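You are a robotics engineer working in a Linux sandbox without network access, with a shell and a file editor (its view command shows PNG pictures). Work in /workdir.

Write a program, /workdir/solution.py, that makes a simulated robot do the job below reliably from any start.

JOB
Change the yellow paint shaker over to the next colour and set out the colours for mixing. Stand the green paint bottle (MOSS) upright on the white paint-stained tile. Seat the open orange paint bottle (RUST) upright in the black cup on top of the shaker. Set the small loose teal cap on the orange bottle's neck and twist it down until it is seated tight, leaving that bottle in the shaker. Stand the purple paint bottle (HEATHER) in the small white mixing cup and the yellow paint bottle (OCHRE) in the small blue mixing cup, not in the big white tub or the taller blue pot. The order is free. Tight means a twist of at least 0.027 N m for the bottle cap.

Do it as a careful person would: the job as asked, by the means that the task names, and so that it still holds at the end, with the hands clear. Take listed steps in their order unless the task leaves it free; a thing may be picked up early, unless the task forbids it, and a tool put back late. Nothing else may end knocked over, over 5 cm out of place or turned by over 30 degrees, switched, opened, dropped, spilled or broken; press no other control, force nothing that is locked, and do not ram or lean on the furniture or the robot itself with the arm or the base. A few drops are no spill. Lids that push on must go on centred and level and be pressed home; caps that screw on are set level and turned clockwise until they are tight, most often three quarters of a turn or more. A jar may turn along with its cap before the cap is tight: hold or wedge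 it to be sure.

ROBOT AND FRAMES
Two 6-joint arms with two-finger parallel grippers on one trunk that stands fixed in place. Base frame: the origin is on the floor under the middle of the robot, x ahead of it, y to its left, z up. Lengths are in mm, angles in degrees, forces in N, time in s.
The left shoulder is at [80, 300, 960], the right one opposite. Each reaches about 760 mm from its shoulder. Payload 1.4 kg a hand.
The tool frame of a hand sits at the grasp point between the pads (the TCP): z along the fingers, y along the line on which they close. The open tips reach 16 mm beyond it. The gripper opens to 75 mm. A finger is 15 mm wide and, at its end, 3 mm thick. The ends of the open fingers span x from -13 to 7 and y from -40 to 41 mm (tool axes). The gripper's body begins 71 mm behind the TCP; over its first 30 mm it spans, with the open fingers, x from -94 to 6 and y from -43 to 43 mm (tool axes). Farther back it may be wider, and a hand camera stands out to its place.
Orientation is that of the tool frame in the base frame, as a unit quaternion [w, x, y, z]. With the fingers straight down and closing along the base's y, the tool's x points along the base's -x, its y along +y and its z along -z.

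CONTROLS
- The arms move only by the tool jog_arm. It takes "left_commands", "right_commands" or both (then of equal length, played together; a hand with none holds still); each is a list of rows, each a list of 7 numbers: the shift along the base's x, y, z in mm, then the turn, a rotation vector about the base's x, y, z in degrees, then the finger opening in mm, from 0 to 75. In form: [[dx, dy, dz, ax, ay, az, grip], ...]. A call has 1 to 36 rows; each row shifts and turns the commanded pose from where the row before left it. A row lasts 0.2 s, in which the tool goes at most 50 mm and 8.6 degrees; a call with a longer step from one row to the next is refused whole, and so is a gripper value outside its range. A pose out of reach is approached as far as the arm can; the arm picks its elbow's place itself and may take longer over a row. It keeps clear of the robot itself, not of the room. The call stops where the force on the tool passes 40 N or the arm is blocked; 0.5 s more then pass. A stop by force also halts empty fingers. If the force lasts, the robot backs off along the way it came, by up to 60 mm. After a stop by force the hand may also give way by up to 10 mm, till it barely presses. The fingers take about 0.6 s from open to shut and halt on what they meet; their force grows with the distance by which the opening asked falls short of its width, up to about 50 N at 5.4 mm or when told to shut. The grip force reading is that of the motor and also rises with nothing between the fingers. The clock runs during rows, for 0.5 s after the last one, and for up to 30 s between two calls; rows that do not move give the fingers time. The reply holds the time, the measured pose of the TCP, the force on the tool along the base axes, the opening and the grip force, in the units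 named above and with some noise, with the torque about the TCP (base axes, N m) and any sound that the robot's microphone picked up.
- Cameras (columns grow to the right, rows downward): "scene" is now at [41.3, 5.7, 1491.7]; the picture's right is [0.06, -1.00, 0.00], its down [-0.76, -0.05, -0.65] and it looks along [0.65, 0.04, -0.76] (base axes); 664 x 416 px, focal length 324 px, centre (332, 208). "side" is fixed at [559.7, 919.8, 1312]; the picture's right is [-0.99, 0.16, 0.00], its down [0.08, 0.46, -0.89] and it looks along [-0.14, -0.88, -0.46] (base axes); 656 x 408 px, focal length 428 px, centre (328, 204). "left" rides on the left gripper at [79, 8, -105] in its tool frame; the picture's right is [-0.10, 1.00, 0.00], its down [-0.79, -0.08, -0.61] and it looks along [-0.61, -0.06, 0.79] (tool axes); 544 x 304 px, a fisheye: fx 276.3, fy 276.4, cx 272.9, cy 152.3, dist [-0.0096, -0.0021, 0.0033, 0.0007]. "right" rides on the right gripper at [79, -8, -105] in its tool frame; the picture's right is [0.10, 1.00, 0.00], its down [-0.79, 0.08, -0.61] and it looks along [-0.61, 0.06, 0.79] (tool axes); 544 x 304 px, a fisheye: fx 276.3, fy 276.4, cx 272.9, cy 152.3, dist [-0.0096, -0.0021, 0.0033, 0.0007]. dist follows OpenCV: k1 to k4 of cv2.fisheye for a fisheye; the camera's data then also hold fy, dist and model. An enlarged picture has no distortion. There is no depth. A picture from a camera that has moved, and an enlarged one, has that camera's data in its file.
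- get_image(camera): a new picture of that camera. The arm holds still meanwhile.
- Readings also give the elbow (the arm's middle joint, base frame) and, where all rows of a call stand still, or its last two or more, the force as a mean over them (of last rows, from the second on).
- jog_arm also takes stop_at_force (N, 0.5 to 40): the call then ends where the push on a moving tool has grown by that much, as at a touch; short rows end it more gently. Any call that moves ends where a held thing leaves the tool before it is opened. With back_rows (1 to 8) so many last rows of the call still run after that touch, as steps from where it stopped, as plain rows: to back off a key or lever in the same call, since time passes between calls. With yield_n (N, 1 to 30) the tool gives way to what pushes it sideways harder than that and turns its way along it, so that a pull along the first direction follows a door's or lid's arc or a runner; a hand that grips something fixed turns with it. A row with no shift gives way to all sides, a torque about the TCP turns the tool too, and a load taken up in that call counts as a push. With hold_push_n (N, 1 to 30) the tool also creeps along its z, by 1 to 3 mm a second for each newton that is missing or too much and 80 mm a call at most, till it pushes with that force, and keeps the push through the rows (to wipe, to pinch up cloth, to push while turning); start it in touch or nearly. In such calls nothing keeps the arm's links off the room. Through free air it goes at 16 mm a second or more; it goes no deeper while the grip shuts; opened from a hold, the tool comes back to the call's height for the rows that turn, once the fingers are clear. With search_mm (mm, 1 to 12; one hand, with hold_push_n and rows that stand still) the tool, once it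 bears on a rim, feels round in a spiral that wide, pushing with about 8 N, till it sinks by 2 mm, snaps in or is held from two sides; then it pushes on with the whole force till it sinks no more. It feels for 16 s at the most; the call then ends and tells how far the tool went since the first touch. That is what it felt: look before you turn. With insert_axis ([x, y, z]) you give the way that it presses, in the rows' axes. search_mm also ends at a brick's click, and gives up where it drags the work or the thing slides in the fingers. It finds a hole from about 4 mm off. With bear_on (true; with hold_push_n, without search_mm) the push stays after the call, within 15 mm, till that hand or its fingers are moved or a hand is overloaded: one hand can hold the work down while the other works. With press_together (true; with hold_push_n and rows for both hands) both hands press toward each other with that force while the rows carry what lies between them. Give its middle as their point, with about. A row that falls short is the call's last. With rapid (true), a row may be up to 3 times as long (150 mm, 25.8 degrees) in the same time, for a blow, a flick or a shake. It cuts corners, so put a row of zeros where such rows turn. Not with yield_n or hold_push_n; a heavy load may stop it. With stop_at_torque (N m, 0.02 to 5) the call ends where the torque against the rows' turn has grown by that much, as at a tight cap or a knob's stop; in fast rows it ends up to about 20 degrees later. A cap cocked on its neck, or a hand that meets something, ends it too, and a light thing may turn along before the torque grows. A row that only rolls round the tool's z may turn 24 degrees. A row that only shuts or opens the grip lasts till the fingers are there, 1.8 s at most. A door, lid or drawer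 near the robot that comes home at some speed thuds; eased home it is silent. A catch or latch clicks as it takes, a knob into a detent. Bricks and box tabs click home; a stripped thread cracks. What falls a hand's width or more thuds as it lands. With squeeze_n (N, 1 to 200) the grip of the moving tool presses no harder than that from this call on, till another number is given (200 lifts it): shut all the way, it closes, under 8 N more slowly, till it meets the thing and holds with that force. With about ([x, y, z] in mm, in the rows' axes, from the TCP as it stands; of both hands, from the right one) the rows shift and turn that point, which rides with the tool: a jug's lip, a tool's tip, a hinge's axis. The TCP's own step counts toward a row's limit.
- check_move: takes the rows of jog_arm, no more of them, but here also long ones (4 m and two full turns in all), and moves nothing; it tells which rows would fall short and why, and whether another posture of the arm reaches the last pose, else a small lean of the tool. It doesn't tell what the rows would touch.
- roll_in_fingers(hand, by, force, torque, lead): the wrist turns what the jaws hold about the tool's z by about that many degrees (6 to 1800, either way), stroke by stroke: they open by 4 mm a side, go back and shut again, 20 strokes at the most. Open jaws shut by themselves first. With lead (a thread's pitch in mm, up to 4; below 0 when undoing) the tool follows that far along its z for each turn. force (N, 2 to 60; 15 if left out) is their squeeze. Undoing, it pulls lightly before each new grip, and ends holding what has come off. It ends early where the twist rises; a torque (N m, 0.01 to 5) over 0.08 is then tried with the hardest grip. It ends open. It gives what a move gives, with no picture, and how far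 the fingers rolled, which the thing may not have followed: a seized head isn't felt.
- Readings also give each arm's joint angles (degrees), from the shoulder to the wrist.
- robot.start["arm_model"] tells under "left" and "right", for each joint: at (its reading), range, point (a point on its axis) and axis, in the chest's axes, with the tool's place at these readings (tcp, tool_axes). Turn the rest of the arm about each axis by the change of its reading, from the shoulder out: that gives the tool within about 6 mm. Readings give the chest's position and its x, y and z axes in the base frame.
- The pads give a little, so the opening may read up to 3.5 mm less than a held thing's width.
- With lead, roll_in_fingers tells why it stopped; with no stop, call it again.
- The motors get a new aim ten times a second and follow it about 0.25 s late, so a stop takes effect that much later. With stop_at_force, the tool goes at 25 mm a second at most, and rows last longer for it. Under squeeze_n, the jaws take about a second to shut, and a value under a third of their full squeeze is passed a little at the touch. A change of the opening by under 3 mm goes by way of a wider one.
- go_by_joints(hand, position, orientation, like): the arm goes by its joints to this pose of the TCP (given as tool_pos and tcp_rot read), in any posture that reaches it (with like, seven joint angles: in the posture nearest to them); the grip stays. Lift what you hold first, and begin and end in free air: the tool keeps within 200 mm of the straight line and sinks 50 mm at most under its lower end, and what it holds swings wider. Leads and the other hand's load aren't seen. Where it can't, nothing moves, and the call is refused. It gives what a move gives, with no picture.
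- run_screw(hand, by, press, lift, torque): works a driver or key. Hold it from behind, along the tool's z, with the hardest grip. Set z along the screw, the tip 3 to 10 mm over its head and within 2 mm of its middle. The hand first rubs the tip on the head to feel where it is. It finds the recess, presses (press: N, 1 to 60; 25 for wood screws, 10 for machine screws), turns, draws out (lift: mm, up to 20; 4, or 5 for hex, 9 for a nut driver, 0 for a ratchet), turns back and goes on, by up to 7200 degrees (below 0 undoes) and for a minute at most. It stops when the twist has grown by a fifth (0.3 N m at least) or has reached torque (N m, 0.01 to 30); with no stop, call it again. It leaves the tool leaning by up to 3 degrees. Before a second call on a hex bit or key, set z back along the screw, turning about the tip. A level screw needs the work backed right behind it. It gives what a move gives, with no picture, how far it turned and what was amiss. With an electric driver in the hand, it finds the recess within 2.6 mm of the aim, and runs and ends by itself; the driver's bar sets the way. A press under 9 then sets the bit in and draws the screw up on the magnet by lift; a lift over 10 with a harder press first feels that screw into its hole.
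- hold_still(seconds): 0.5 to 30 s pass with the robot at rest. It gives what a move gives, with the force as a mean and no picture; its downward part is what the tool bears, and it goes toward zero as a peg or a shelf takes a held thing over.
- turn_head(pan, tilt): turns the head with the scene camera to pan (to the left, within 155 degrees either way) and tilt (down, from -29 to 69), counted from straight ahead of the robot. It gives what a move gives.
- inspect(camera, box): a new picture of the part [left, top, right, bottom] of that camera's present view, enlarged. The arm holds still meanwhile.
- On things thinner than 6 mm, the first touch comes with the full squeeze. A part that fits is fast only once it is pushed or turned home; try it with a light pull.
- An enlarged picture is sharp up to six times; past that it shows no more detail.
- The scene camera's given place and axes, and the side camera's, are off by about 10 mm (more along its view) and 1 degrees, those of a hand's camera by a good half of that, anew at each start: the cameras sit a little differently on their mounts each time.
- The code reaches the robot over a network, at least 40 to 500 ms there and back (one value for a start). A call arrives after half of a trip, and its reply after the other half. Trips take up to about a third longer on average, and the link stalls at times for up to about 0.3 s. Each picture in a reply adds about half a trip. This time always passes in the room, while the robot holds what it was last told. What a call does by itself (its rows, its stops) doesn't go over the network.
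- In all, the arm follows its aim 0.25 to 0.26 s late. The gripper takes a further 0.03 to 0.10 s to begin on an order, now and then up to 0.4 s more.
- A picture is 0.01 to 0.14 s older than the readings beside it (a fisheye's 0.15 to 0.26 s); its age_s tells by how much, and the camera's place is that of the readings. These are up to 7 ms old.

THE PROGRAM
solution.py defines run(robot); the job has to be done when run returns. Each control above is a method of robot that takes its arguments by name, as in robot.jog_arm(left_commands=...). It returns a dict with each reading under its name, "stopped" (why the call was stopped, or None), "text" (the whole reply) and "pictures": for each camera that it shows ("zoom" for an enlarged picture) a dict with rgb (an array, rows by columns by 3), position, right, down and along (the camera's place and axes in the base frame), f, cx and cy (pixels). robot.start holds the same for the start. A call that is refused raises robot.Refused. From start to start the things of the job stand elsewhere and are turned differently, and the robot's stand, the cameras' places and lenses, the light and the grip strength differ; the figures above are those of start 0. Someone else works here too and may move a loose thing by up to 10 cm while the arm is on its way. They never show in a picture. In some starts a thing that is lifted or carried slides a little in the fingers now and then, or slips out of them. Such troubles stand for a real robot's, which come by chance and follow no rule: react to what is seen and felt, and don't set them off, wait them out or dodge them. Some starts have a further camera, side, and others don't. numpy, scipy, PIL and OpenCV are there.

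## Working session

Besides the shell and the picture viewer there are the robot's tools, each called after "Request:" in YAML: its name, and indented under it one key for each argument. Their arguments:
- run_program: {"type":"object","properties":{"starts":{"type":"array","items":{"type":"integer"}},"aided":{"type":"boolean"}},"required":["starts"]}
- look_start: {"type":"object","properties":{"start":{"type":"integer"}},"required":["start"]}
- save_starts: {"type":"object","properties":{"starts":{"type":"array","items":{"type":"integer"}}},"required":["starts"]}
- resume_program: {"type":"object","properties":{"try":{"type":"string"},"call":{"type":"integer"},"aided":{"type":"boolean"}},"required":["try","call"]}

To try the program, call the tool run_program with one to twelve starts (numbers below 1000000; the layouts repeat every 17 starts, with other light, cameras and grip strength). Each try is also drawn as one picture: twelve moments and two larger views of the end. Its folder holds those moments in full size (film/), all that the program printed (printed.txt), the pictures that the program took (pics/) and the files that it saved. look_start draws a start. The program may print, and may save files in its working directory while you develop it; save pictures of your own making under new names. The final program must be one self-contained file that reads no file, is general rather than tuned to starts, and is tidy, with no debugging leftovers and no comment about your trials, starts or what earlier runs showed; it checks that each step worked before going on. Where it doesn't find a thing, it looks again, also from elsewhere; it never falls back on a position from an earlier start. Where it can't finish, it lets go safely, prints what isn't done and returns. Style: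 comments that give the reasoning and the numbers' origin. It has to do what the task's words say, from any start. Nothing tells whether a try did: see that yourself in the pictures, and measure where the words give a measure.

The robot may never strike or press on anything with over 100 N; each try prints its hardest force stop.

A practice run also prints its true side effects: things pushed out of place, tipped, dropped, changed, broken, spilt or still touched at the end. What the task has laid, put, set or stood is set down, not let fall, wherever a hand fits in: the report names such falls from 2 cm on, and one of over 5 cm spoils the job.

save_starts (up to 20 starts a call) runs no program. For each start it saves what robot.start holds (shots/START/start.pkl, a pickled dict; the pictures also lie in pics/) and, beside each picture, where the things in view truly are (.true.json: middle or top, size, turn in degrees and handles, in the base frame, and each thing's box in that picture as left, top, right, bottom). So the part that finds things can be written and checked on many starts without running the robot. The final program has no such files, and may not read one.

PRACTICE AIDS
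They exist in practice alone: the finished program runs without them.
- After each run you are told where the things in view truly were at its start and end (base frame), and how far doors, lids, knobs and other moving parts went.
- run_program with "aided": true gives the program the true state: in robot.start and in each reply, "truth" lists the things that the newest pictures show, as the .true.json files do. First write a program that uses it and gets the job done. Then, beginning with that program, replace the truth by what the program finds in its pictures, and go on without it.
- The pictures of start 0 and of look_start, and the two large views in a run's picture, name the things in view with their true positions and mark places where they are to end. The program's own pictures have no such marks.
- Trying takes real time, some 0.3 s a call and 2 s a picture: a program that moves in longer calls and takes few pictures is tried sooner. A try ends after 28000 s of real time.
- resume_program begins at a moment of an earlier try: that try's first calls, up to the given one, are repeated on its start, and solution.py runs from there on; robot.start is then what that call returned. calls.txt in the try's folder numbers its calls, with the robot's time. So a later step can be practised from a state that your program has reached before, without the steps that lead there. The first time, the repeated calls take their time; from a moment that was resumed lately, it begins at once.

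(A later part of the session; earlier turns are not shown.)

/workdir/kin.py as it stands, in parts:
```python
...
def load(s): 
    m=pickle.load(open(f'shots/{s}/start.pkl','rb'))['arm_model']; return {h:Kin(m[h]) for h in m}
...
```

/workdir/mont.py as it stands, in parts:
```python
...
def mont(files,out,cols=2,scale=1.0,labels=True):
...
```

View /workdir/v/a.png

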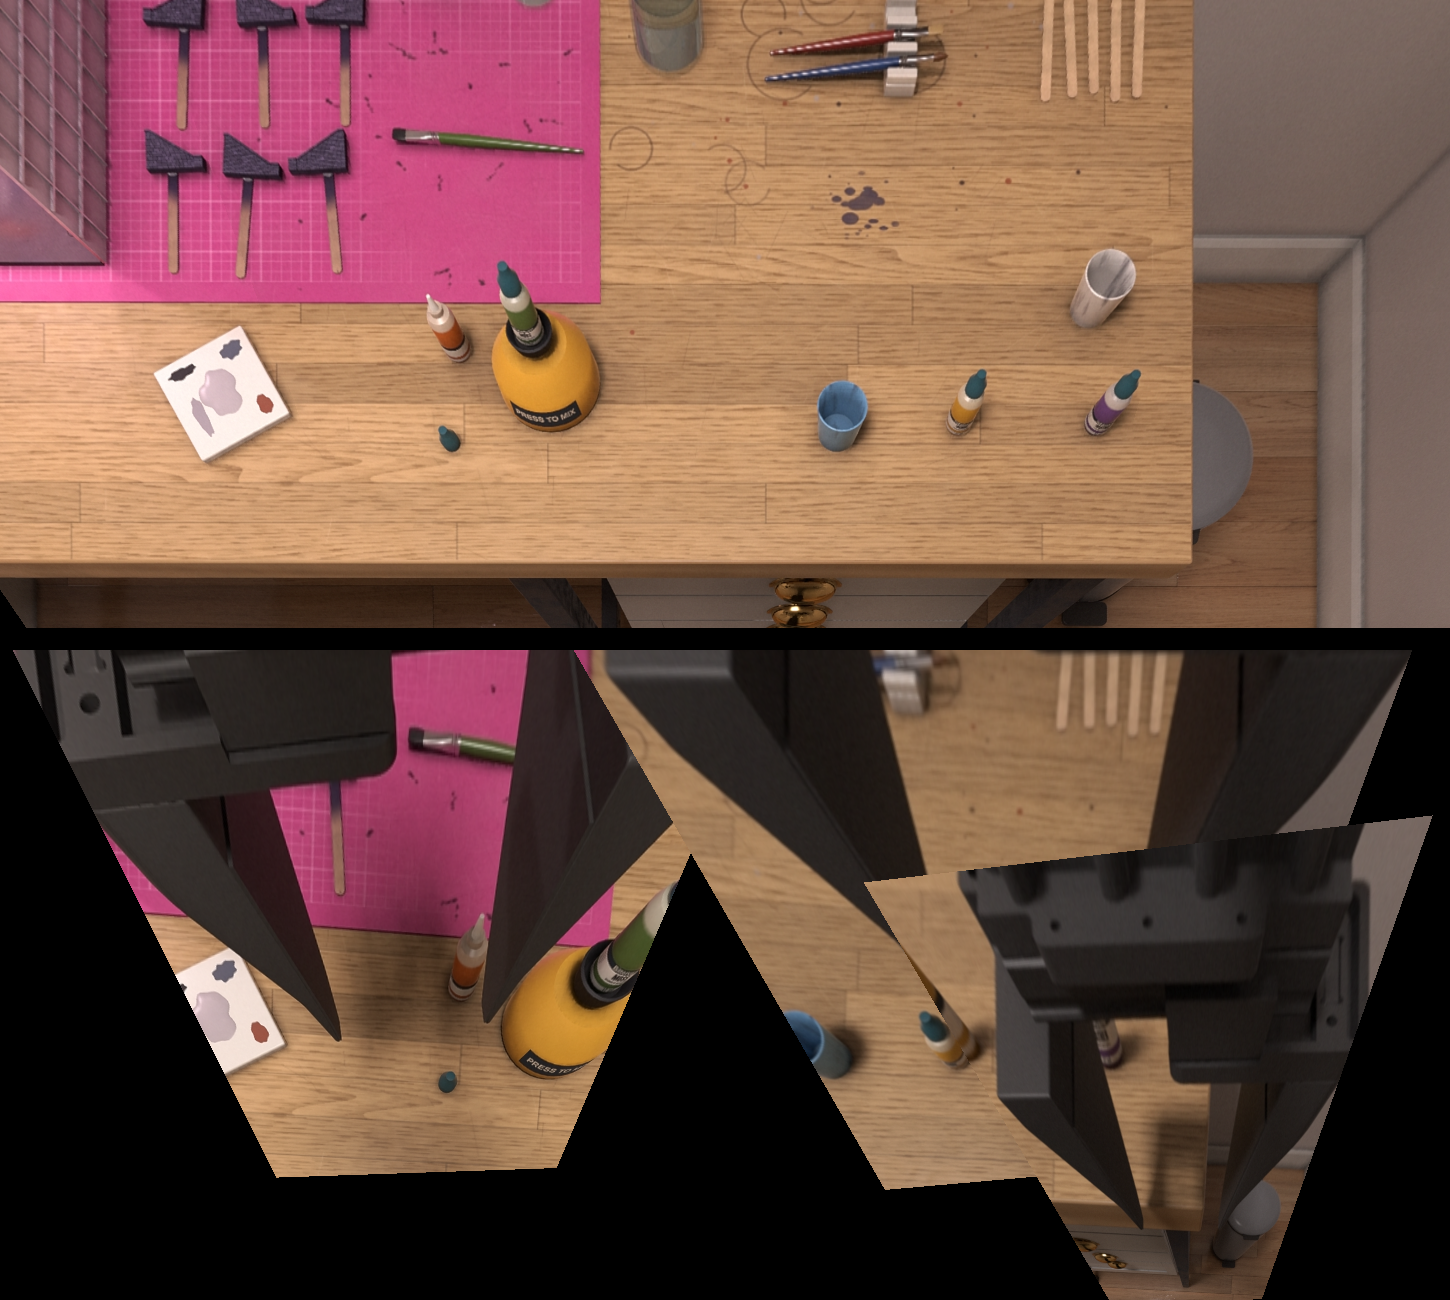

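```bash
cd /workdir; cat > reg.py <<'E'
import numpy as np, pickle, cv2, time
from scipy.spatial.transform import Rotation as Rot
from scipy.optimize import least_squares
def rv(v): return Rot.from_rotvec(v,degrees=True).as_matrix()
class Cam:
    def __init__(s,pic):
        s.rgb=pic['rgb']; s.f=pic['f']; s.c=np.array([pic['cx'],pic['cy']])-0.5; s.p=np.array(pic['position'],float)
        s.R=Rot.from_matrix(np.array([pic['right'],pic['down'],pic['along']]).T).as_matrix()
    def proj(s,P):
        d=(np.asarray(P,float)-s.p)@s.R; return s.c+s.f*d[...,:2]/np.maximum(d[...,2:],1e-3)
    def ray(s,u):
        u=(np.asarray(u,float)-s.c)/s.f; return np.concatenate([u,np.ones(u.shape[:-1]+(1,))],-1)@s.R.T
    def hit(s,u,z=800):
        r=s.ray(u); return s.p+r*((np.asarray(z)[...,None]-s.p[2])/r[...,2:])
X0,Y0,NX,NY=200,-700,800,1450
GRID=np.dstack([*np.meshgrid(X0+np.arange(NX),Y0+np.arange(NY),indexing='ij'),np.full((NX,NY),800)]).astype(float)
def ortho(c):
    u=c.proj(GRID).astype(np.float32); h,w=c.rgb.shape[:2]
    m=(u[...,0]>1)&(u[...,0]<w-2)&(u[...,1]>1)&(u[...,1]<h-2)
    return cv2.remap(cv2.GaussianBlur(c.rgb,(0,0),0.6),u[...,0],u[...,1],cv2.INTER_LINEAR),m
def grain(rgb):
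    g=np.log(rgb.astype(np.float32).sum(2)+20)
    g=cv2.GaussianBlur(g,(0,0),0.8)-cv2.GaussianBlur(g,(0,0),3.5)
    return g/np.sqrt(cv2.GaussianBlur(g*g,(0,0),5)+2e-5)
def flat(rgb):
    h,s,v=cv2.cvtColor(cv2.blur(rgb,(3,3)),cv2.COLOR_RGB2HSV).transpose(2,0,1)
    wood=(h>5)&(h<24)&(s>45)&(s<165)&(v>65); mat=(h>150)&(h<176)&(s>100)&(v>80)
    return wood|mat,mat
class Map:
    def __init__(s,cams):
        s.rgb=np.zeros((NX,NY,3),np.uint8); s.g=np.zeros((NX,NY),np.float32)
        for c in cams:
            o,m=ortho(c); m=cv2.erode(m.astype(np.uint8),np.ones((9,9)))>0; s.rgb[m]=o[m]; s.g[m]=grain(o)[m]
        s.ok,s.mat=flat(s.rgb)
    def match(s,c,reach,half,n):
        o,m=ortho(c); g=grain(o)
        d=np.linalg.norm(GRID-c.p,axis=2)
        ok=m&flat(o)[0]&s.ok&(d*d/(c.p[2]-800)/c.f<3.0)
        ok=cv2.blur(ok.astype(np.float32),(2*half+1,)*2)>0.97
        k=half+reach+1; ok[:k]=ok[-k:]=False; ok[:,:k]=ok[:,-k:]=False
        st=max(4,int(np.sqrt(ok.sum()/n))); I,Jj=np.nonzero(ok[::st,::st]); out=[]
        for i,j in zip(I*st,Jj*st):
            k=half+reach
            r=cv2.matchTemplate(s.g[i-k:i+k+1,j-k:j+k+1],g[i-half:i+half+1,j-half:j+half+1],cv2.TM_CCOEFF_NORMED)
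            a,b=np.unravel_index(r.argmax(),r.shape)
            if r[a,b]<0.35 or min(a,b)==0 or max(a,b)==2*reach: continue
            da=0.5*(r[a-1,b]-r[a+1,b])/(r[a-1,b]-2*r[a,b]+r[a+1,b]); db=0.5*(r[a,b-1]-r[a,b+1])/(r[a,b-1]-2*r[a,b]+r[a,b+1])
            out.append([*c.proj(GRID[i,j]),X0+i+a+da-reach,Y0+j+b+db-reach,800+2*s.mat[i+a-reach,j+b-reach],r[a,b]])
        return np.array(out).reshape(-1,6)
    def locate(s,c,eye,verbose=False):
        for reach,half,n,tol in((45,18,120,3.0),(8,16,120,1.2),(3,12,250,0.6)):
            M=s.match(c,reach,half,n)
            if len(M)<10: return None
            P=M[:,2:5].copy(); P[:,:2]+=(eye[:2]-P[:,:2])*((P[:,2:]-800)/(eye[2]-800))
            H,inl=cv2.findHomography(c.hit(M[:,:2])[:,:2],M[:,2:4],cv2.RANSAC,max(tol,2))
            inl=inl.ravel()>0
            if inl.sum()<10: return None
            p0,R0=c.p.copy(),c.R.copy()
            def res(x,k):
                c.p=p0+x[:3]; c.R=rv(x[3:])@R0
                return (c.hit(M[k,:2],P[k,2])-P[k])[:,:2].ravel()
            x=least_squares(res,np.zeros(6),args=(inl,),loss='soft_l1',f_scale=tol/3).x
            x=least_squares(res,x,args=(slice(None),),loss='cauchy',f_scale=tol/2).x
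            r=res(x,slice(None)).reshape(-1,2); good=np.linalg.norm(r,axis=1)<tol
            if verbose: print('   ',len(M),inl.sum(),good.sum(),r[good].std(0).round(2),np.median(M[:,5]).round(2),end='')
        return M[good]
if __name__=='__main__':
  import sys
  for run in sys.argv[1:]:
    L=pickle.load(open(f'runs/{run}/log.pkl','rb'))
    sc=[Cam(e['pic']) for e in L if e['tag']=='tile4']; mp=Map(sc); out=[]
    for e in L:
        if e['tag']=='pose' or e['tag'].startswith('step'):
            c=Cam(e['pic']); p0,R0=c.p.copy(),c.R.copy(); t=time.time(); M=mp.locate(c,sc[0].p,len(sys.argv)==2)
            if len(sys.argv)==2: print(e['cam'],e['tag'],(c.p-p0).round(1),Rot.from_matrix(c.R@R0.T).as_rotvec(degrees=True).round(2),M is not None,round(time.time()-t,1))
            if M is not None: out.append(dict(cam=e['cam'],tag=e['tag'],state=e['state'],u=(M[:,:2]-c.c)/c.f,P=M[:,2:5],p=c.p,R=c.R,p0=p0,R0=R0))
    print(run,len(out))
    pickle.dump((sc[0].p,sc[0].R,out),open(f'runs/{run}/reg.pkl','wb'))
E
python3 reg.py 003_start4 | grep -v step
```

```text
    122 121 121 [0.3  0.47] 0.73    130 130 128 [0.2 0.3] 0.93    265 264 228 [0.17 0.26] 0.92left pose [ 1.7 -7.1  4.4] [-1.1   2.93  3.16] True 0.4
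    120 116 117 [0.38 0.43] 0.71    135 135 132 [0.2  0.21] 0.87    270 268 244 [0.19 0.22] 0.9left pose [ 1.9 -6.1  6. ] [-0.96  3.24  3.23] True 0.4
    126 120 120 [0.27 0.47] 0.73    126 125 123 [0.13 0.27] 0.94    251 251 215 [0.12 0.21] 0.94left pose [ 5.1 -7.4  4. ] [-1.01  2.97  2.8 ] True 0.4
    120 106 107 [0.25 0.52] 0.73    127 127 126 [0.18 0.31] 0.95    244 244 221 [0.17 0.23] 0.94left pose [-0.5 -3.2  4.2] [-0.69  3.7   3.19] True 0.4
    129 124 124 [0.2  0.74] 0.77    119 119 117 [0.16 0.29] 0.96    255 253 220 [0.1  0.23] 0.96left pose [-0.3  1.  -0. ] [-0.5   4.08  3.07] True 0.4
    117 115 115 [0.33 0.39] 0.73    129 129 128 [0.2  0.23] 0.88    263 261 237 [0.19 0.21] 0.89left pose [ 1.9 -7.9  5.7] [-0.89  3.28  2.91] True 0.4
    127 119 119 [0.27 0.66] 0.71    128 126 126 [0.17 0.32] 0.95    252 248 188 [0.11 0.3 ] 0.95left pose [  3.4 -11.9   3.7] [-2.31  2.71  2.98] True 0.4
    141 132 132 [0.38 0.49] 0.66    129 129 128 [0.17 0.33] 0.9    282 281 245 [0.13 0.25] 0.89left pose [-1.6 -8.7  2. ] [-2.02  2.66  3.06] True 0.4
    107 100 100 [0.28 0.42] 0.65    131 130 127 [0.16 0.32] 0.9    246 244 202 [0.14 0.2 ] 0.9left pose [-0.9 -8.6  1.7] [-1.97  2.78  3.12] True 0.4
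    113 104 104 [0.21 0.47] 0.73    131 131 130 [0.15 0.27] 0.91    266 265 232 [0.15 0.22] 0.92left pose [ 2.6 -5.3  5.8] [-0.41  3.36  3.14] True 0.4
    116 96 96 [0.25 0.73] 0.7    129 125 125 [0.14 0.26] 0.92    254 254 216 [0.13 0.25] 0.94left pose [1.6 0.3 5.6] [1.37 3.1  3.09] True 0.4
    113 75 74 [0.17 0.49] 0.66    118 114 112 [0.15 0.36] 0.86    237 235 192 [0.07 0.25] 0.89left pose [2.7 2.1 6.6] [1.44 3.15 3.14] True 0.4
left pose [0. 0. 0.] [0. 0. 0.] False 0.1
left pose [0. 0. 0.] [0. 0. 0.] False 0.1
    123 107 107 [0.24 0.72] 0.64    141 140 140 [0.15 0.28] 0.93    262 262 223 [0.14 0.26] 0.93left pose [  3.5 -11.3   4.8] [-2.12  2.8   2.94] True 0.4
    136 85 85 [0.46 0.93] 0.45    124 120 120 [0.08 0.34] 0.85    275 272 233 [0.09 0.25] 0.87left pose [  5.  -12.9   4.8] [-2.82  2.65  2.95] True 0.4
    128 124 124 [0.21 0.58] 0.76    115 115 115 [0.18 0.32] 0.88    245 245 206 [0.18 0.26] 0.89right pose [-5.4  0.3  0.5] [-1.15  0.89  2.77] True 0.4
    128 124 124 [0.2  0.42] 0.74    122 119 116 [0.11 0.31] 0.91    241 239 203 [0.11 0.24] 0.91right pose [-5.5  1.5  2.1] [-1.15  1.12  2.83] True 0.4
    133 131 130 [0.24 0.63] 0.73    122 118 115 [0.13 0.36] 0.89    243 241 203 [0.1  0.26] 0.92right pose [-9.   6.4 -0.6] [-1.06  1.09  3.15] True 0.4
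    127 122 122 [0.2  0.62] 0.77    124 124 123 [0.17 0.26] 0.93    254 254 217 [0.15 0.26] 0.93right pose [-0.5  0.1  3.6] [-1.34  1.41  2.6 ] True 0.4
    134 120 121 [0.15 0.55] 0.78    122 117 115 [0.13 0.28] 0.94    244 241 212 [0.1  0.26] 0.93right pose [4.8 1.9 3.4] [-1.62  1.66  2.7 ] True 0.4
    128 126 126 [0.19 0.51] 0.72    126 124 122 [0.12 0.29] 0.91    242 241 202 [0.11 0.24] 0.9right pose [-5.   2.3  1.8] [-1.17  1.04  3.04] True 0.4
    117 106 106 [0.21 0.68] 0.72    115 113 102 [0.09 0.37] 0.87    232 232 195 [0.08 0.26] 0.88right pose [-3.5  5.4  1.7] [-0.28  1.64  2.88] True 0.4
    127 120 120 [0.23 0.73] 0.72    122 121 106 [0.17 0.39] 0.86    239 236 168 [0.12 0.28] 0.86right pose [-5.2  3.4  0.7] [-0.72  1.21  2.69] True 0.4
    120 114 114 [0.22 0.65] 0.7    113 113 101 [0.14 0.34] 0.87    218 214 154 [0.11 0.26] 0.88right pose [-4.9  2.5  0.2] [-0.67  1.27  2.71] True 0.4
    128 124 124 [0.18 0.53] 0.73    125 125 123 [0.12 0.3 ] 0.9    259 251 221 [0.11 0.23] 0.91right pose [-5.  -0.7  1.3] [-1.38  0.89  2.84] True 0.4
    117 112 112 [0.24 0.65] 0.67    126 124 120 [0.09 0.34] 0.87    258 256 214 [0.1  0.26] 0.88right pose [-1.4 -4.4  2.2] [-2.14  0.13  2.82] True 0.4
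    148 141 141 [0.29 0.57] 0.66    131 129 127 [0.2  0.33] 0.87    293 286 240 [0.07 0.25] 0.9right pose [-1.1 -6.3  3.8] [-2.31  0.24  2.75] True 0.4
    103 52 52 [0.54 1.12] 0.42    147 147 144 [0.1  0.41] 0.75    289 287 230 [0.11 0.28] 0.79right pose [-2.7 -8.  -2. ] [-3.34 -0.04  1.74] True 0.4
    114 60 59 [0.34 1.21] 0.51    120 119 114 [0.1  0.33] 0.88    276 275 229 [0.09 0.26] 0.92right pose [-1.8 -6.3 -4.1] [-3.23 -0.31  1.4 ] True 0.4
    131 111 111 [0.25 0.7 ] 0.75    114 108 104 [0.1  0.38] 0.9    233 231 188 [0.13 0.26] 0.9right pose [-3.7  4.2  1.7] [-0.47  1.33  2.93] True 0.4
    117 44 47 [0.19 1.08] 0.58    153 130 134 [0.09 0.54] 0.76    255 247 151 [0.11 0.31] 0.83right pose [-2.5  7.3  3.3] [-0.3   1.58  2.59] True 0.4
003_start4 60
```

```bash
cd /workdir; python3 -c "
import pickle,mont
L=pickle.load(open('runs/003_start0/log.pkl','rb'))
F=[e for e in L if e['tag']=='finger']
print([(e['pic']['f'],e['pic']['cx'],e['pic']['cy'],e['state'][e['cam']+'_finger_gap']) for e in F])
mont.mont([e['pic']['rgb'][...,::-1].copy() for e in (F[5],F[7],F[9])],'v/a.png',3,1)
"
```

```text
[(704.7, 274.6, 272.6, 75.0), (704.7, 274.6, 272.6, 50.0), (704.7, 274.6, 272.6, 25.0), (704.7, 274.6, 272.6, 10.0), (704.7, 274.6, 272.6, 0.0), (704.7, 274.6, 272.6, 75.0), (704.7, 274.6, 272.6, 50.0), (704.7, 274.6, 272.6, 25.0), (704.7, 274.6, 272.6, 10.0), (704.7, 274.6, 272.6, 0.0)]
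```

View /workdir/v/a.png

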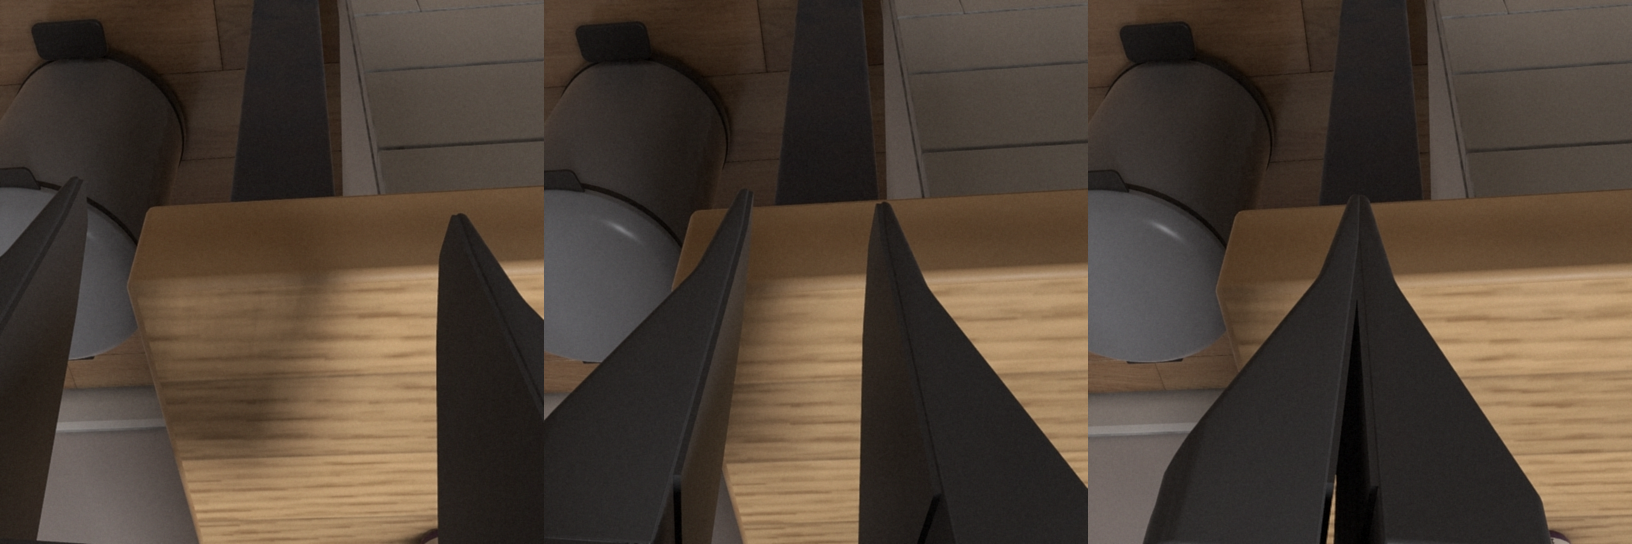

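```bash
cd /workdir; cat > base.py <<'E'
import numpy as np, pickle, time, cv2
from scipy.spatial.transform import Rotation as Rot
DOWN=np.diag([-1.,1,-1])
LOG=[]
def say(*a):
    with open('notes.txt','a') as f: print(*a,file=f)
def rv(v): return Rot.from_rotvec(v,degrees=True).as_matrix()
def vr(R): return Rot.from_matrix(R).as_rotvec(degrees=True)
def ori(yaw,pitch=0,roll=0): return rv([0,0,yaw])@rv([0,-pitch,0])@rv([roll,0,0])@DOWN
def proj(p,P):
    d=np.array(P,float)-p['position']
    return np.array([p['cx']+p['f']*(d@p['right'])/(d@p['along']),p['cy']+p['f']*(d@p['down'])/(d@p['along'])])
J=[0,1,3,4,5,6]
class Kin:
    def __init__(s,m):
        s.q0=np.array(m['at'])[J]; s.lim=np.array(m['range'])[J]; s.pt=np.array(m['point'])[J]+[0,0,960]
        a=np.array(m['axis'])[J]; s.ax=a/np.linalg.norm(a,axis=1)[:,None]; s.p0=np.array(m['tcp'])+[0,0,960]
        s.R0=Rot.from_matrix(np.array(m['tool_axes']).T).as_matrix()
    def fk(s,q,full=False):
        R=np.eye(3); t=np.zeros(3); P=[];A=[]
        Rs=Rot.from_rotvec(s.ax*(q-s.q0)[:,None],degrees=True).as_matrix()
        for i in range(6):
            P.append(R@s.pt[i]+t); A.append(R@s.ax[i])
            t=t+R@(s.pt[i]-Rs[i]@s.pt[i]); R=R@Rs[i]
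        if full: return R@s.p0+t,R@s.R0,np.array(P),np.array(A)
        return R@s.p0+t,R@s.R0
    def ik(s,p,R,q=None):
        q=np.array([0,40,60,60,90,0.]) if q is None else q.copy()
        for it in range(60):
            p1,R1,P,A=s.fk(q,True)
            e=np.r_[p-p1,200*Rot.from_matrix(R@R1.T).as_rotvec()]
            if np.linalg.norm(e)<0.01: return q
            Jm=np.vstack([np.cross(A,p1-P).T,200*A.T])
            d=np.degrees(np.linalg.solve(Jm.T@Jm+4*np.eye(6),Jm.T@e)); q=q+d*min(1,20/np.abs(d).max())
        return None
    def margin(s,p,R):
        q=s.ik(np.array(p,float),R)
        return -99 if q is None else min((q-s.lim[:,0]).min(),(s.lim[:,1]-q).min())
class B:
    def __init__(s,robot):
        s.r=robot; s.last=dict(robot.start); s.grip={'left':75,'right':75}; s.log=[]
        s.cmd={h:s.pose(h) for h in s.grip}; s.K={h:Kin(robot.start['arm_model'][h]) for h in s.grip}
    def pose(s,h):
        q=s.last[h+'_tcp_rot']; return np.array(s.last[h+'_tool_pos']),Rot.from_quat(q,scalar_first=True).as_matrix()
    def q(s,h): return s.K[h].ik(*s.pose(h),np.array(s.last[h+'_joint angles'])[J])
    def note(s,r):
        s.last.update({k:v for k,v in r.items() if k!='pictures'}); return r
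    def jog(s,h,rows,**k):
        return s.note(s.r.jog_arm(**{h+'_commands':[[float(x) for x in r] for r in rows]},**k))
    def go(s,h,p,R,step=30,ang=7,rest=0,joint=False,**k):
        p=np.array(p,float); K=s.K[h]
        if K.margin(p,R)<0.2: say('unreachable',h,p); return None
        p0,R0=s.cmd[h]; d=p-p0; w=vr(R@R0.T)
        n=int(max(1,np.ceil(np.linalg.norm(d)/step),np.ceil(np.linalg.norm(w)/ang)))
        rows=[[*(d/n),*(w/n),s.grip[h]]]*n
        qb=s.q(h); q1=K.ik(p,R,qb)
        if joint:
            q0=K.ik(p0,R0,qb); n=int(n*1.3)+1; T=[K.fk(q0+(q1-q0)*i/n) for i in range(n+1)]
            rows=[[*(b[0]-a[0]),*vr(b[1]@a[1].T),s.grip[h]] for a,b in zip(T,T[1:])]
        r=s.jog(h,rows+[[0]*6+[s.grip[h]]]*rest,**k); s.cmd[h]=(p,R)
        p1,R1=s.pose(h)
        say(h,np.round(p,1),'err',np.round(p1-p,1),'dq',np.round(s.q(h)-qb,2),'lag',np.round(q1-s.q(h),2),r['stopped'] or '',[k for k in r if 'short' in k])
        s.last[h+'_lag']=q1-s.q(h)
        return r
    def setgrip(s,h,g,**k):
        s.grip[h]=g; return s.jog(h,[[0]*6+[g]]*2,**k)
    def ins(s,cam,box,tag=''):
        r=s.r.inspect(camera=cam,box=[float(b) for b in box]); z=r['pictures']['zoom']
        s.log.append(dict(cam=cam,tag=tag,pic=z,state={k:v for k,v in s.last.items() if k not in('pictures','text')},truth=r.get('truth'))); return z
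    def save(s): pickle.dump(s.log,open('log.pkl','wb'))
E
cat base.py > solution.py; cat >> solution.py <<'E'
def run(robot):
    np.set_printoptions(suppress=True,linewidth=200)
    b=B(robot)
    for h,sg in(('left',1),('right',-1)):
        p,R=b.pose(h)
        if p[2]<950: b.go(h,[p[0]-20,p[1],960],R)
        b.go(h,[120,sg*560,1010],ori(sg*70),joint=True)
    b.note(robot.turn_head(pan=0,tilt=50))
    b.ins('scene',[0,0,664,416],'full')
    for y in(110,205):
        for x in(30,175,320,465): b.ins('scene',[x,y,x+166,y+104],'tile4')
    W=[272-190,152-100,272+190,152+100]
    def shot(h,tag):
        b.note(robot.hold_still(seconds=0.5)); b.ins(h,W,tag)
    rng=np.random.default_rng(1)
    for h,sg in(('left',1),('right',-1)):
        n=0
        b.go(h,[400,sg*330,990],ori(0),joint=True)
        while n<28:
            p=np.array([rng.uniform(400,700),sg*rng.uniform(-150,430),rng.uniform(990,1060)])
            if h=='right' and p[1]<-50: p[2]-=55
            az=np.degrees(np.arctan2(p[1]-sg*300,p[0]-60)); R=ori(az+rng.uniform(-50,50),rng.uniform(0,55),rng.uniform(-8,8))
            if b.K[h].margin(p,R)<8: continue
            b.go(h,p,R,joint=True); shot(h,'pose'); n+=1
        b.go(h,[430,sg*330,990],ori(0,20),joint=True); b.go(h,[430,sg*330,930],ori(0,10)); shot(h,'pose')
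        for g in(75,50,25,0):
            b.setgrip(h,g); b.ins(h,[272-110,152-60,272+110,152+60],'finger')
        b.setgrip(h,75)
        if h=='left':
          S=robot.start['pictures']
          if 'side' in S:
            for yaw in(0,90,-90):
                b.go(h,[430,330,930],ori(yaw,0)); shot(h,'pose'); u=proj(S['side'],[450,330,1060]); b.ins('side',[u[0]-130,max(0,u[1]-130),u[0]+130,u[1]+130],'hand')
          b.go(h,[480,330,930],ori(0,20))
          for ax in range(3):
            p=np.array([480.,330,930])
            for i,d in enumerate([1.5]*6+[-1.5]*12+[1.5]*6):
                p[ax]+=d; b.go(h,p,ori(0,20))
                if i%3==2: b.ins(h,W,'step%d'%ax)
          for i in range(4):
            b.note(robot.hold_still(seconds=5)); say(b.pose(h)[0])
        b.go(h,[400,sg*330,990],ori(0)); b.go(h,[120,sg*560,1010],ori(sg*70),joint=True)
    b.save()
E
```

```text
(no output)
```

Request:
run_program:
  starts: [0,4,15]

```text
start 0: the program ran to its end; ended at 377 s after 325 calls; force stops 0; side effects: none; picture: runs/004_start0/film.png
truly, at the start (base frame, mm): paint bottle middle [520.0, 150.0, 900.0], turned -90.0 degrees; palette tile middle [538.0, 426.0, 803.0], turned -11.0 degrees; paint bottle middle [512.0, 240.0, 834.0], turned -106.0 degrees; paint shaker cup top [520.0, 150.0, 866.0], turned -90.0 degrees; paint bottle middle [480.0, -400.0, 834.0], turned -90.0 degrees; mixing cup middle [633.0, -426.0, 821.0], turned 66.0 degrees; paint bottle middle [480.0, -260.0, 834.0], turned -90.0 degrees; mixing cup middle [648.0, -121.0, 821.0], turned 20.0 degrees; bottle cap middle [480.0, -260.0, 863.0], turned -90.0 degrees; bottle cap middle [460.0, 250.0, 811.0], turned -90.0 degrees; bottle cap middle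 [520.0, 150.0, 929.0], turned -90.0 degrees; shaker cup middle [520.0, 150.0, 865.0], slid to -0.0 (shut 0.0, open 4.0); paint shaker middle [520.0, 150.0, 828.0], turned -90.0 degrees; bottle cap middle [480.0, -400.0, 863.0], turned -90.0 degrees
truly, at the end (base frame, mm): paint bottle middle [520.0, 150.0, 900.0], turned -90.0 degrees; palette tile middle [538.0, 426.0, 803.0], turned -11.0 degrees; paint bottle middle [512.0, 240.0, 834.0], turned -106.0 degrees; paint shaker cup top [520.0, 150.0, 866.0], turned -90.0 degrees; paint bottle middle [480.0, -400.0, 834.0], turned -90.0 degrees; mixing cup middle [633.0, -426.0, 821.0], turned 66.0 degrees; paint bottle middle [480.0, -260.0, 834.0], turned -90.0 degrees; mixing cup middle [648.0, -121.0, 821.0], turned 20.0 degrees; bottle cap middle [480.0, -400.0, 863.0], turned -90.0 degrees
truly, parts that move: shaker cup slides from 0 (shut) to 4 (open) mm: -0 at the start, -0 to -0 on the way, -0 at the end

start 4: the program ran to its end; ended at 421 s after 326 calls; force stops 0; side effects: none; picture: runs/004_start4/film.png
truly, at the start (base frame, mm): paint bottle middle [520.0, 200.0, 900.0], turned -90.0 degrees; palette tile middle [506.0, 527.0, 803.0], turned -151.0 degrees; paint bottle middle [552.0, 292.0, 834.0], turned 168.0 degrees; paint shaker cup top [520.0, 200.0, 866.0], turned -90.0 degrees; paint bottle middle [480.0, -350.0, 834.0], turned -90.0 degrees; mixing cup middle [596.0, -343.0, 821.0], turned -58.0 degrees; paint bottle middle [480.0, -210.0, 834.0], turned -90.0 degrees; mixing cup middle [471.0, -88.0, 821.0], turned 97.0 degrees; bottle cap middle [480.0, -350.0, 863.0], turned -90.0 degrees; bottle cap middle [480.0, -210.0, 863.0], turned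 -90.0 degrees; bottle cap middle [460.0, 300.0, 811.0], turned -90.0 degrees; bottle cap middle [520.0, 200.0, 929.0], turned -90.0 degrees; shaker cup middle [520.0, 200.0, 865.0], slid to -0.0 (shut 0.0, open 4.0); paint shaker middle [520.0, 200.0, 828.0], turned -90.0 degrees
truly, at the end (base frame, mm): paint bottle middle [520.0, 200.0, 900.0], turned -90.0 degrees; palette tile middle [506.0, 527.0, 803.0], turned -151.0 degrees; paint bottle middle [552.0, 292.0, 834.0], turned 168.0 degrees; paint shaker cup top [520.0, 200.0, 866.0], turned -90.0 degrees; paint bottle middle [480.0, -350.0, 834.0], turned -90.0 degrees; mixing cup middle [596.0, -343.0, 821.0], turned -58.0 degrees; paint bottle middle [480.0, -210.0, 834.0], turned -90.0 degrees; mixing cup middle [471.0, -88.0, 821.0], turned 97.0 degrees; bottle cap middle [480.0, -350.0, 863.0], turned -90.0 degrees
truly, parts that move: shaker cup slides from 0 (shut) to 4 (open) mm: -0 at the start, -0 to -0 on the way, -0 at the end

start 15: the program ran to its end; ended at 472 s after 326 calls; force stops 0; side effects: none; picture: runs/004_start15/film.png
truly, at the start (base frame, mm): paint bottle middle [470.0, 200.0, 900.0], turned -90.0 degrees; palette tile middle [351.0, 414.0, 803.0], turned -67.0 degrees; paint bottle middle [527.0, 376.0, 834.0], turned -165.0 degrees; paint shaker cup top [470.0, 200.0, 866.0], turned -90.0 degrees; paint bottle middle [430.0, -350.0, 834.0], turned -90.0 degrees; mixing cup middle [641.0, -333.0, 821.0], turned -58.0 degrees; paint bottle middle [430.0, -210.0, 834.0], turned -90.0 degrees; mixing cup middle [451.0, -84.0, 821.0], turned -11.0 degrees; bottle cap middle [430.0, -350.0, 863.0], turned -90.0 degrees; bottle cap middle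 [430.0, -210.0, 863.0], turned -90.0 degrees; bottle cap middle [410.0, 300.0, 811.0], turned -90.0 degrees; bottle cap middle [470.0, 200.0, 929.0], turned -90.0 degrees; shaker cup middle [470.0, 200.0, 865.0], slid to -0.0 (shut 0.0, open 4.0); paint shaker middle [470.0, 200.0, 828.0], turned -90.0 degrees; craft stick middle [810.0, -300.0, 801.0], turned -2.0 degrees; craft stick middle [814.0, -323.0, 801.0], turned 2.0 degrees
truly, at the end (base frame, mm): paint bottle middle [470.0, 200.0, 900.0], turned -90.0 degrees; palette tile middle [351.0, 414.0, 803.0], turned -67.0 degrees; paint bottle middle [527.0, 376.0, 834.0], turned -165.0 degrees; paint shaker cup top [470.0, 200.0, 866.0], turned -90.0 degrees; paint bottle middle [430.0, -350.0, 834.0], turned -90.0 degrees; mixing cup middle [641.0, -333.0, 821.0], turned -58.0 degrees; paint bottle middle [430.0, -210.0, 834.0], turned -90.0 degrees; mixing cup middle [451.0, -84.0, 821.0], turned -11.0 degrees; bottle cap middle [430.0, -350.0, 863.0], turned -90.0 degrees; bottle cap middle [410.0, 300.0, 811.0], turned -90.0 degrees
truly, parts that move: shaker cup slides from 0 (shut) to 4 (open) mm: -0 at the start, -0 to -0 on the way, -0 at the end
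```

```bash
cd /workdir; sed -n '1,14p' runs/004_start4/notes.txt | tr -s ' '; sed -n '39,52p' runs/004_start4/notes.txt | tr -s ' '; grep -v 'left\|right' runs/004_start4/notes.txt; python3 reg.py 004_start0 004_start4 004_start15; python3 -c "
import pickle,mont
L=pickle.load(open('runs/004_start0/log.pkl','rb'))
F=[e for e in L if e['tag']=='hand']
mont.mont([e['pic']['rgb'][:,100:560,::-1].copy() for e in F],'v/a.png',3,1.3)
"
```

```text
left [ 120. 560. 1010.] err [-0.3 1.3 2.8] dq [-38.64 3.08 0.7 -3.6 -0.46 31.12] lag [ 0. 0.03 0.67 -0.3 -0.11 0.37] []
right [ 378.5 -300.7 960. ] err [-4. -0.6 -6.4] dq [-0.12 -7.17 -5.7 13.67 0. -0.01] lag [ 0.11 0.07 -1.69 0.82 -0. -0. ] []
right [ 120. -560. 1010.] err [ 0.5 -2.9 -3. ] dq [-75.61 -10.01 0.49 9.4 0.48 -5.67] lag [-0.03 -0.89 0.29 0.26 -0.14 -0.08] []
left [400. 330. 990.] err [-1. 2.2 2.5] dq [ 71.23 16.91 -17.55 0.94 -0.23 1.73] lag [ 0.42 0.23 0.26 -0.38 0.12 0.19] []
left [ 461. 2.1 1042.5] err [1.1 2.3 2.8] dq [ 42.28 19.45 -42.74 -4.68 -1.47 -13.9 ] lag [ 0.16 0.75 -0.84 0.53 -0.39 -0.13] []
left [ 411.9 156.6 1022.2] err [ 0.1 -0.7 0. ] dq [-20.16 -40.66 66.49 -26.58 -19.53 -22.64] lag [-0.18 -0.4 0.59 -0.52 -0.23 -0.19] []
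left [ 457.4 -102.7 1049.9] err [0.4 0.5 3.2] dq [ 34.35 44.11 -66.51 10.5 50.62 72.38] lag [ 0.19 1.71 -2.74 1.82 0.52 0.21] []
left [ 431.8 217.2 1016.6] err [-0.2 -0. -2.2] dq [-35.26 -46.7 72.08 -17.95 -15.11 -9.41] lag [-0.13 -0.39 0.08 -0.23 -0.29 -0.13] []
left [ 551.8 305.3 1010.7] err [-0.4 -0.6 3.9] dq [-16.04 30.54 -42.13 15.18 -5.96 1.99] lag [-0.28 0.92 -0.83 0.73 -0.51 0.34] []
left [ 460.4 423.2 1043.1] err [ 0.6 -2.3 -4.5] dq [-19.92 -21.05 25.54 -8.16 -19.27 -37.36] lag [-0.52 -0.43 -0.22 0.02 -0.64 -0.55] []
left [514.4 142.2 991.2] err [-1.5 2. -3.2] dq [ 36.98 -1.75 23.59 -41.52 5.61 12.14] lag [ 0.18 -0.12 -0.06 -0.62 0.06 0.17] []
left [508.8 291.3 991.9] err [-0.7 -3.6 3.9] dq [-16.14 20.55 -43.62 54.71 2.89 -3.49] lag [-0.38 0.67 -0.23 0.13 0.12 -0.28] []
left [ 438.3 -20.9 1029.3] err [ 2.8 0.8 -4.8] dq [ 37.46 -9.5 15.12 -27.06 -4.18 -4.1 ] lag [ 0.14 -0.97 0.64 -0.43 -0.47 -0.17] []
left [ 422.6 408.5 1027.8] err [ 1. -1.6 -2.7] dq [-51.11 -11.68 8.5 21.06 22.47 36.73] lag [-0.16 -0.14 -0.4 0.48 0.38 0.61] []
left [481.5 330. 930. ] err [-0.5 -2.1 1.9] dq [-0.06 -0.01 0.06 -0.05 -0.02 -0.05] lag [-0.25 0.33 -0.06 -0.12 0.12 0.19] []
left [483. 330. 930.] err [-1.9 -2. 1.8] dq [-0.01 0.03 -0.02 -0.01 -0. -0.01] lag [-0.22 0.64 -0.54 0.04 0.13 0.22] []
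left [484.5 330. 930. ] err [-3.4 -2. 1.8] dq [0. 0. 0. 0. 0. 0.] lag [-0.21 0.98 -1.04 0.19 0.13 0.23] []
left [486. 330. 930.] err [-2.2 -1.9 1.5] dq [ 0.01 0.6 -0.8 0.18 0. 0.01] lag [-0.21 0.72 -0.74 0.17 0.13 0.23] []
left [487.5 330. 930. ] err [-1.5 -1.6 1.3] dq [-0.02 0.41 -0.52 0.01 -0.02 -0.02] lag [-0.17 0.66 -0.71 0.32 0.15 0.27] []
left [489. 330. 930.] err [-1.3 -2. 2.2] dq [ 0.07 0.26 -0.56 0.19 0.02 0.07] lag [-0.22 0.75 -0.66 0.3 0.14 0.21] []
left [487.5 330. 930. ] err [ 0. -1.3 1.3] dq [-0.1 0.22 -0.16 0.18 0. 0.02] lag [-0.14 0.19 0. -0.05 0.13 0.18] []
left [486. 330. 930.] err [ 0.7 -1.3 0.7] dq [-0. -0.06 0.21 -0.03 0.01 -0.01] lag [-0.15 -0.1 0.3 -0.17 0.12 0.18] []
left [484.5 330. 930. ] err [-0.2 -1.4 -2.1] dq [ 0. -0.05 0.65 -0.14 0.05 0.1 ] lag [-0.17 -0.38 0.15 -0.18 0.07 0.06] []
left [483. 330. 930.] err [-0.5 -1.4 -4.1] dq [-0.01 -0.02 0.43 -0.05 0.02 -0.02] lag [-0.17 -0.7 0.21 -0.28 0.04 0.06] []
left [481.5 330. 930. ] err [-0.7 -1.6 -4.1] dq [ 0.01 -0.28 0.4 -0. 0.01 0.01] lag [-0.2 -0.76 0.31 -0.43 0.02 0.04] []
left [480. 330. 930.] err [-0.4 -1.4 -3.6] dq [-0.04 -0.28 0.3 -0.01 -0.01 -0.04] lag [-0.18 -0.82 0.5 -0.57 0.03 0.06] []
left [478.5 330. 930. ] err [-0.5 -1.6 -3.8] dq [ 0.01 -0.36 0.57 -0.21 0. 0.01] lag [-0.21 -0.8 0.42 -0.51 0.02 0.03] []
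left [477. 330. 930.] err [-0.2 -1.9 -4.2] dq [ 0.03 -0.26 0.47 -0.21 0.01 0.03] lag [-0.25 -0.87 0.43 -0.45 0.01 -0.01] []
[478.8 328.6 929.6]
[479.  328.7 929.8]
[479.2 328.7 930. ]
[479.4 328.7 930.1]
004_start0 85
004_start4 83
004_start15 81
```

View /workdir/v/a.png

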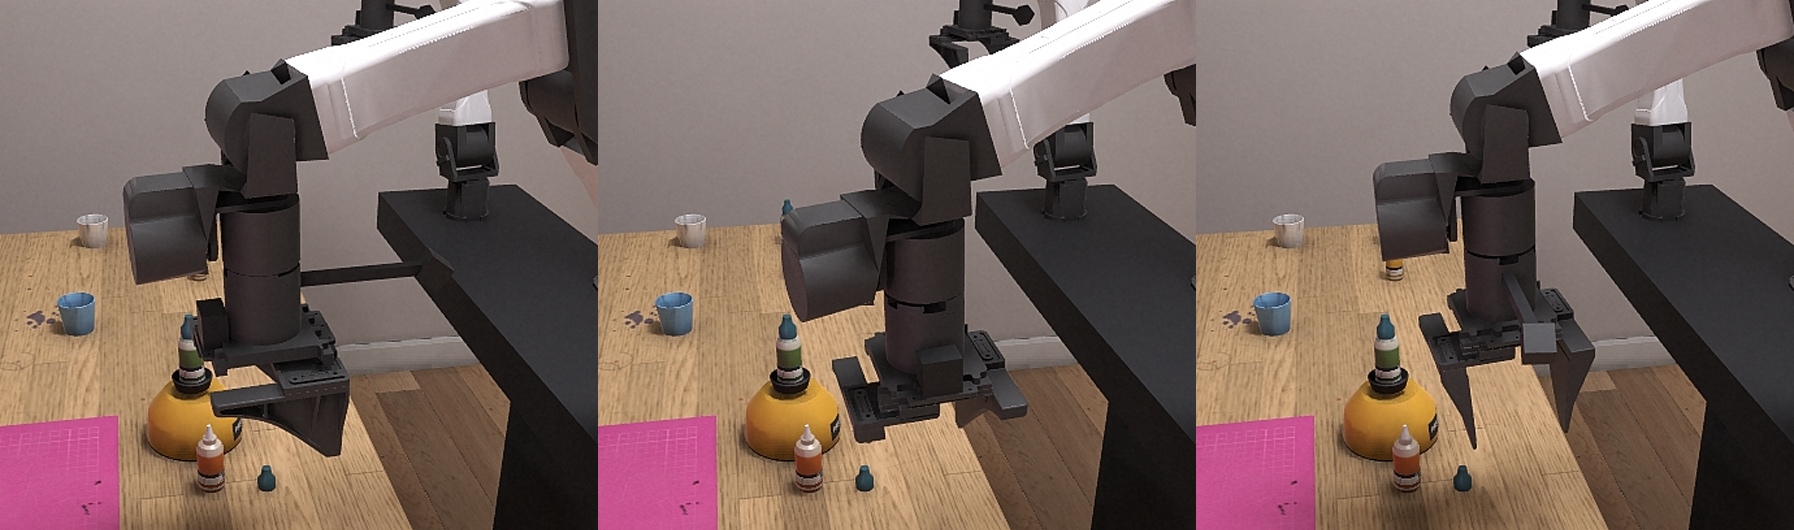

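```bash
cd /workdir; cat > fit.py <<'E'
import sys,pickle,numpy as np
from base import *
from scipy.optimize import least_squares
np.set_printoptions(suppress=True,linewidth=200,precision=2)
def load(run):
    st=int(run.split('start')[1]); m=pickle.load(open(f'shots/{st}/start.pkl','rb'))['arm_model']; K={h:Kin(m[h]) for h in m}
    eye,Rs,D=pickle.load(open(f'runs/{run}/reg.pkl','rb'))
    for d in D:
        h=d['cam']; s=d['state']; p=np.array(s[h+'_tool_pos']); R=Rot.from_quat(s[h+'_tcp_rot'],scalar_first=True).as_matrix()
        d['X']=(R.T@(d['p0']-p),R.T@d['R0'])
    X={h:(np.mean([d['X'][0] for d in D if d['cam']==h],0),Rot.from_matrix([d['X'][1] for d in D if d['cam']==h]).mean().as_matrix()) for h in K}
    for d in D:
        h=d['cam']; R=d['R0']@X[h][1].T; p=d['p0']-R@X[h][0]
        d['q']=K[h].ik(p,R,np.array(d['state'][h+'_joint angles'])[J]); d['tp']=p; d['tR']=R
        _,_,P,A=K[h].fk(d['q'],True)
        ms=[(1,(P[1]+P[2])/2,1.3),(2,(P[2]+P[3])/2,0.9),(3,P[4],0.45),(4,P[5],0.4),(5,p+R@[-44,0,-90],0.7)]
        d['tau']=np.array([sum(np.cross(c-P[i],[0,0,-9.81*m])@A[i] for j,c,m in ms if j>=i) for i in range(6)])/1000
        k=np.linspace(0,len(d['u'])-1,40).astype(int); d['u']=d['u'][k]; d['P']=d['P'][k]
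    return K,X,eye,D
def world(x,eye,P):
    r=(np.c_[P[:,:2],0*P[:,0]+800]-eye)@rv(x[3:6]).T; e=eye+x[:3]
    return e+r*((P[:,2:]-e[2])/r[:,2:])
def err(p,R,d,P):
    r=np.c_[d['u'],np.ones(len(P))]@R.T; return ((p+r*((P[:,2:]-p[2])/r[:,2:]))-P)[:,:2].ravel()
def fit(run,comp=1,back=1):
    K,X,eye,D=load(run); N=24
    def cam(x,d):
        h=d['cam']; a=x[6:6+N] if h=='left' else x[6+N:]
        p,R=K[h].fk(d['q']+a[:6]+comp*a[12:18]*d['tau']+back*a[18:24]*np.tanh(d['state'][h+'_lag']/0.1))
        return p+R@(X[h][0]+a[6:9]),R@rv(a[9:12])@X[h][1]
    sig=np.r_[[10]*3,[1]*3,([2]*6+[4]*3+[.5]*3+[1]*6+[1]*6)*2]
    def res(x): return np.r_[np.concatenate([err(*cam(x,d),d,world(x,eye,d['P'])) for d in D])/2,x/sig]
    x=least_squares(res,np.zeros(len(sig)),x_scale=sig,max_nfev=12).x
    print(run,comp,back,'scene',x[:6])
    for a in(x[6:6+N],x[6+N:]): print('  off',a[:6],'he',a[6:12],'comp',a[12:18],'back',a[18:])
    E=[]
    for d in D:
        p,R=cam(x,d); P=world(x,eye,d['P']); tp=d['tp']
        r=least_squares(lambda y:err(tp+y[:3]+rv(y[3:])@(p-tp),rv(y[3:])@R,d,P),np.zeros(6),loss='soft_l1',f_scale=.3)
        _,_,Pj,A=K[d['cam']].fk(d['q'],True); Jm=np.vstack([np.cross(A,tp-Pj).T*np.pi/180,A.T])
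        d['E']=r.x; d['Eq']=np.linalg.solve(Jm,r.x); E.append(np.r_[r.x,r.fun.std()])
    print('  rms',np.sqrt(np.mean(np.square(E),0)),'max',np.abs(E).max(0))
    return D
if __name__=='__main__':
    for run in sys.argv[1:]:
        fit(run,0,0); D=fit(run,1,1)
E
python3 fit.py 004_start0 004_start4 004_start15
```

```text
004_start0 0 0 scene [ 2.01 -2.16 -6.31 -0.41  0.66  0.51]
  off [-1.42  0.67 -0.5   2.77 -1.02  3.16] he [ 1.3   1.12 -3.28  0.29  0.15 -0.23] comp [ 0.  0. -0.  0. -0.  0.] back [-0. -0. -0.  0.  0.  0.]
  off [ 1.56  0.39 -0.7  -0.14  1.16  2.78] he [ 1.63 -0.96 -5.62 -0.06  0.31  0.2 ] comp [0. 0. 0. 0. 0. 0.] back [0. 0. 0. 0. 0. 0.]
  rms [1.64 1.39 1.36 0.21 0.42 0.19 0.26] max [6.22 3.68 3.69 0.53 1.12 0.46 0.43]
004_start0 1 1 scene [  1.58  -0.54 -10.92  -0.46   0.55   0.32]
  off [-1.29 -1.27  1.72  2.13 -1.1   3.16] he [-0.05  0.61  3.64  0.26  0.   -0.22] comp [-0.    0.08 -0.23  0.91  1.49 -0.01] back [-0.14 -0.06 -0.04 -0.04 -0.04  0.  ]
  off [ 1.43 -3.05  1.85 -1.1   0.9   2.79] he [0.67 0.85 0.98 0.16 0.14 0.14] comp [ 0.    0.16 -0.07  0.54  2.05 -0.  ] back [-0.17 -0.05 -0.02 -0.03 -0.07 -0.01]
  rms [1.16 1.   0.92 0.22 0.23 0.14 0.23] max [4.18 2.78 3.27 0.77 0.6  0.52 0.37]
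004_start4 0 0 scene [-12.44  -6.12  11.98   0.09   0.29   0.4 ]
  off [-0.95  0.08 -1.46  5.17 -1.16  1.9 ] he [ 5.33 -0.95  4.28 -0.22  0.04 -0.07] comp [-0. -0. -0.  0.  0. -0.] back [-0.  0.  0. -0. -0. -0.]
  off [ 1.04  0.02  0.13  2.08  2.08 -2.26] he [ 7.97 -2.74 -4.65 -0.68 -0.34 -0.06] comp [0. 0. 0. 0. 0. 0.] back [0. 0. 0. 0. 0. 0.]
  rms [2.19 8.95 2.21 1.01 0.57 0.51 0.19] max [ 8.85 78.62 12.16  8.56  2.85  2.44  0.25]
004_start4 1 1 scene [-13.7   -0.98   6.03  -0.09   0.14   0.11]
  off [-0.65 -2.15  3.24  3.36 -1.09  2.1 ] he [ 3.57 -0.31 12.03 -0.17  0.03 -0.11] comp [-0.    0.07 -0.56  1.9   0.57 -0.12] back [-0.13 -0.03 -0.01 -0.04 -0.15  0.26]
  off [ 0.95 -2.8   3.85  0.96  1.78 -2.15] he [ 6.53 -0.85 -0.46 -0.35 -0.5  -0.12] comp [ 0.    0.13 -0.28  0.58  1.66 -0.01] back [-0.16 -0.03 -0.01 -0.02 -0.07  0.03]
  rms [2.21 8.34 2.35 0.96 0.65 0.5  0.17] max [10.7  73.29 11.68  8.21  3.45  2.39  0.25]
004_start15 0 0 scene [-19.04  -8.83  24.61   0.8    1.65   0.68]
  off [-0.14  0.54 -0.37  1.74  1.58  0.6 ] he [ 6.2  -2.82 -7.53  0.07  0.43  0.07] comp [ 0.  0. -0. -0.  0.  0.] back [ 0. -0.  0.  0. -0.  0.]
  off [-0.03  0.21  2.11 -3.17 -1.63 -2.19] he [-11.33  -3.54 -14.13  -0.5    0.73   0.01] comp [0. 0. 0. 0. 0. 0.] back [0. 0. 0. 0. 0. 0.]
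  rms [5.73 2.87 3.23 0.62 1.28 0.59 0.32] max [30.24 10.12 14.4   3.25  8.19  2.53  0.59]
004_start15 1 1 scene [-15.41  -4.21  24.87   0.56   1.68   0.93]
  off [-0.59  0.61 -0.31  1.65  1.59  0.5 ] he [ 5.04 -1.98 -7.85  0.25  0.49  0.05] comp [-0.    0.01 -0.01 -0.07 -0.07  0.01] back [-0.17 -0.03  0.   -0.01 -0.03 -0.07]
  off [ 0.29  3.22 10.28 -6.68 -1.66 -2.22] he [ -8.92  -1.38 -19.12  -0.15   1.43  -0.07] comp [ 0.   -0.14 -1.63  2.18 -3.92  0.05] back [-0.1  -0.01 -0.13 -0.16 -0.01 -0.63]
  rms [5.83 2.64 3.74 0.62 1.24 0.6  0.34] max [31.11 11.4  17.37  3.21  8.25  2.74  0.67]
```

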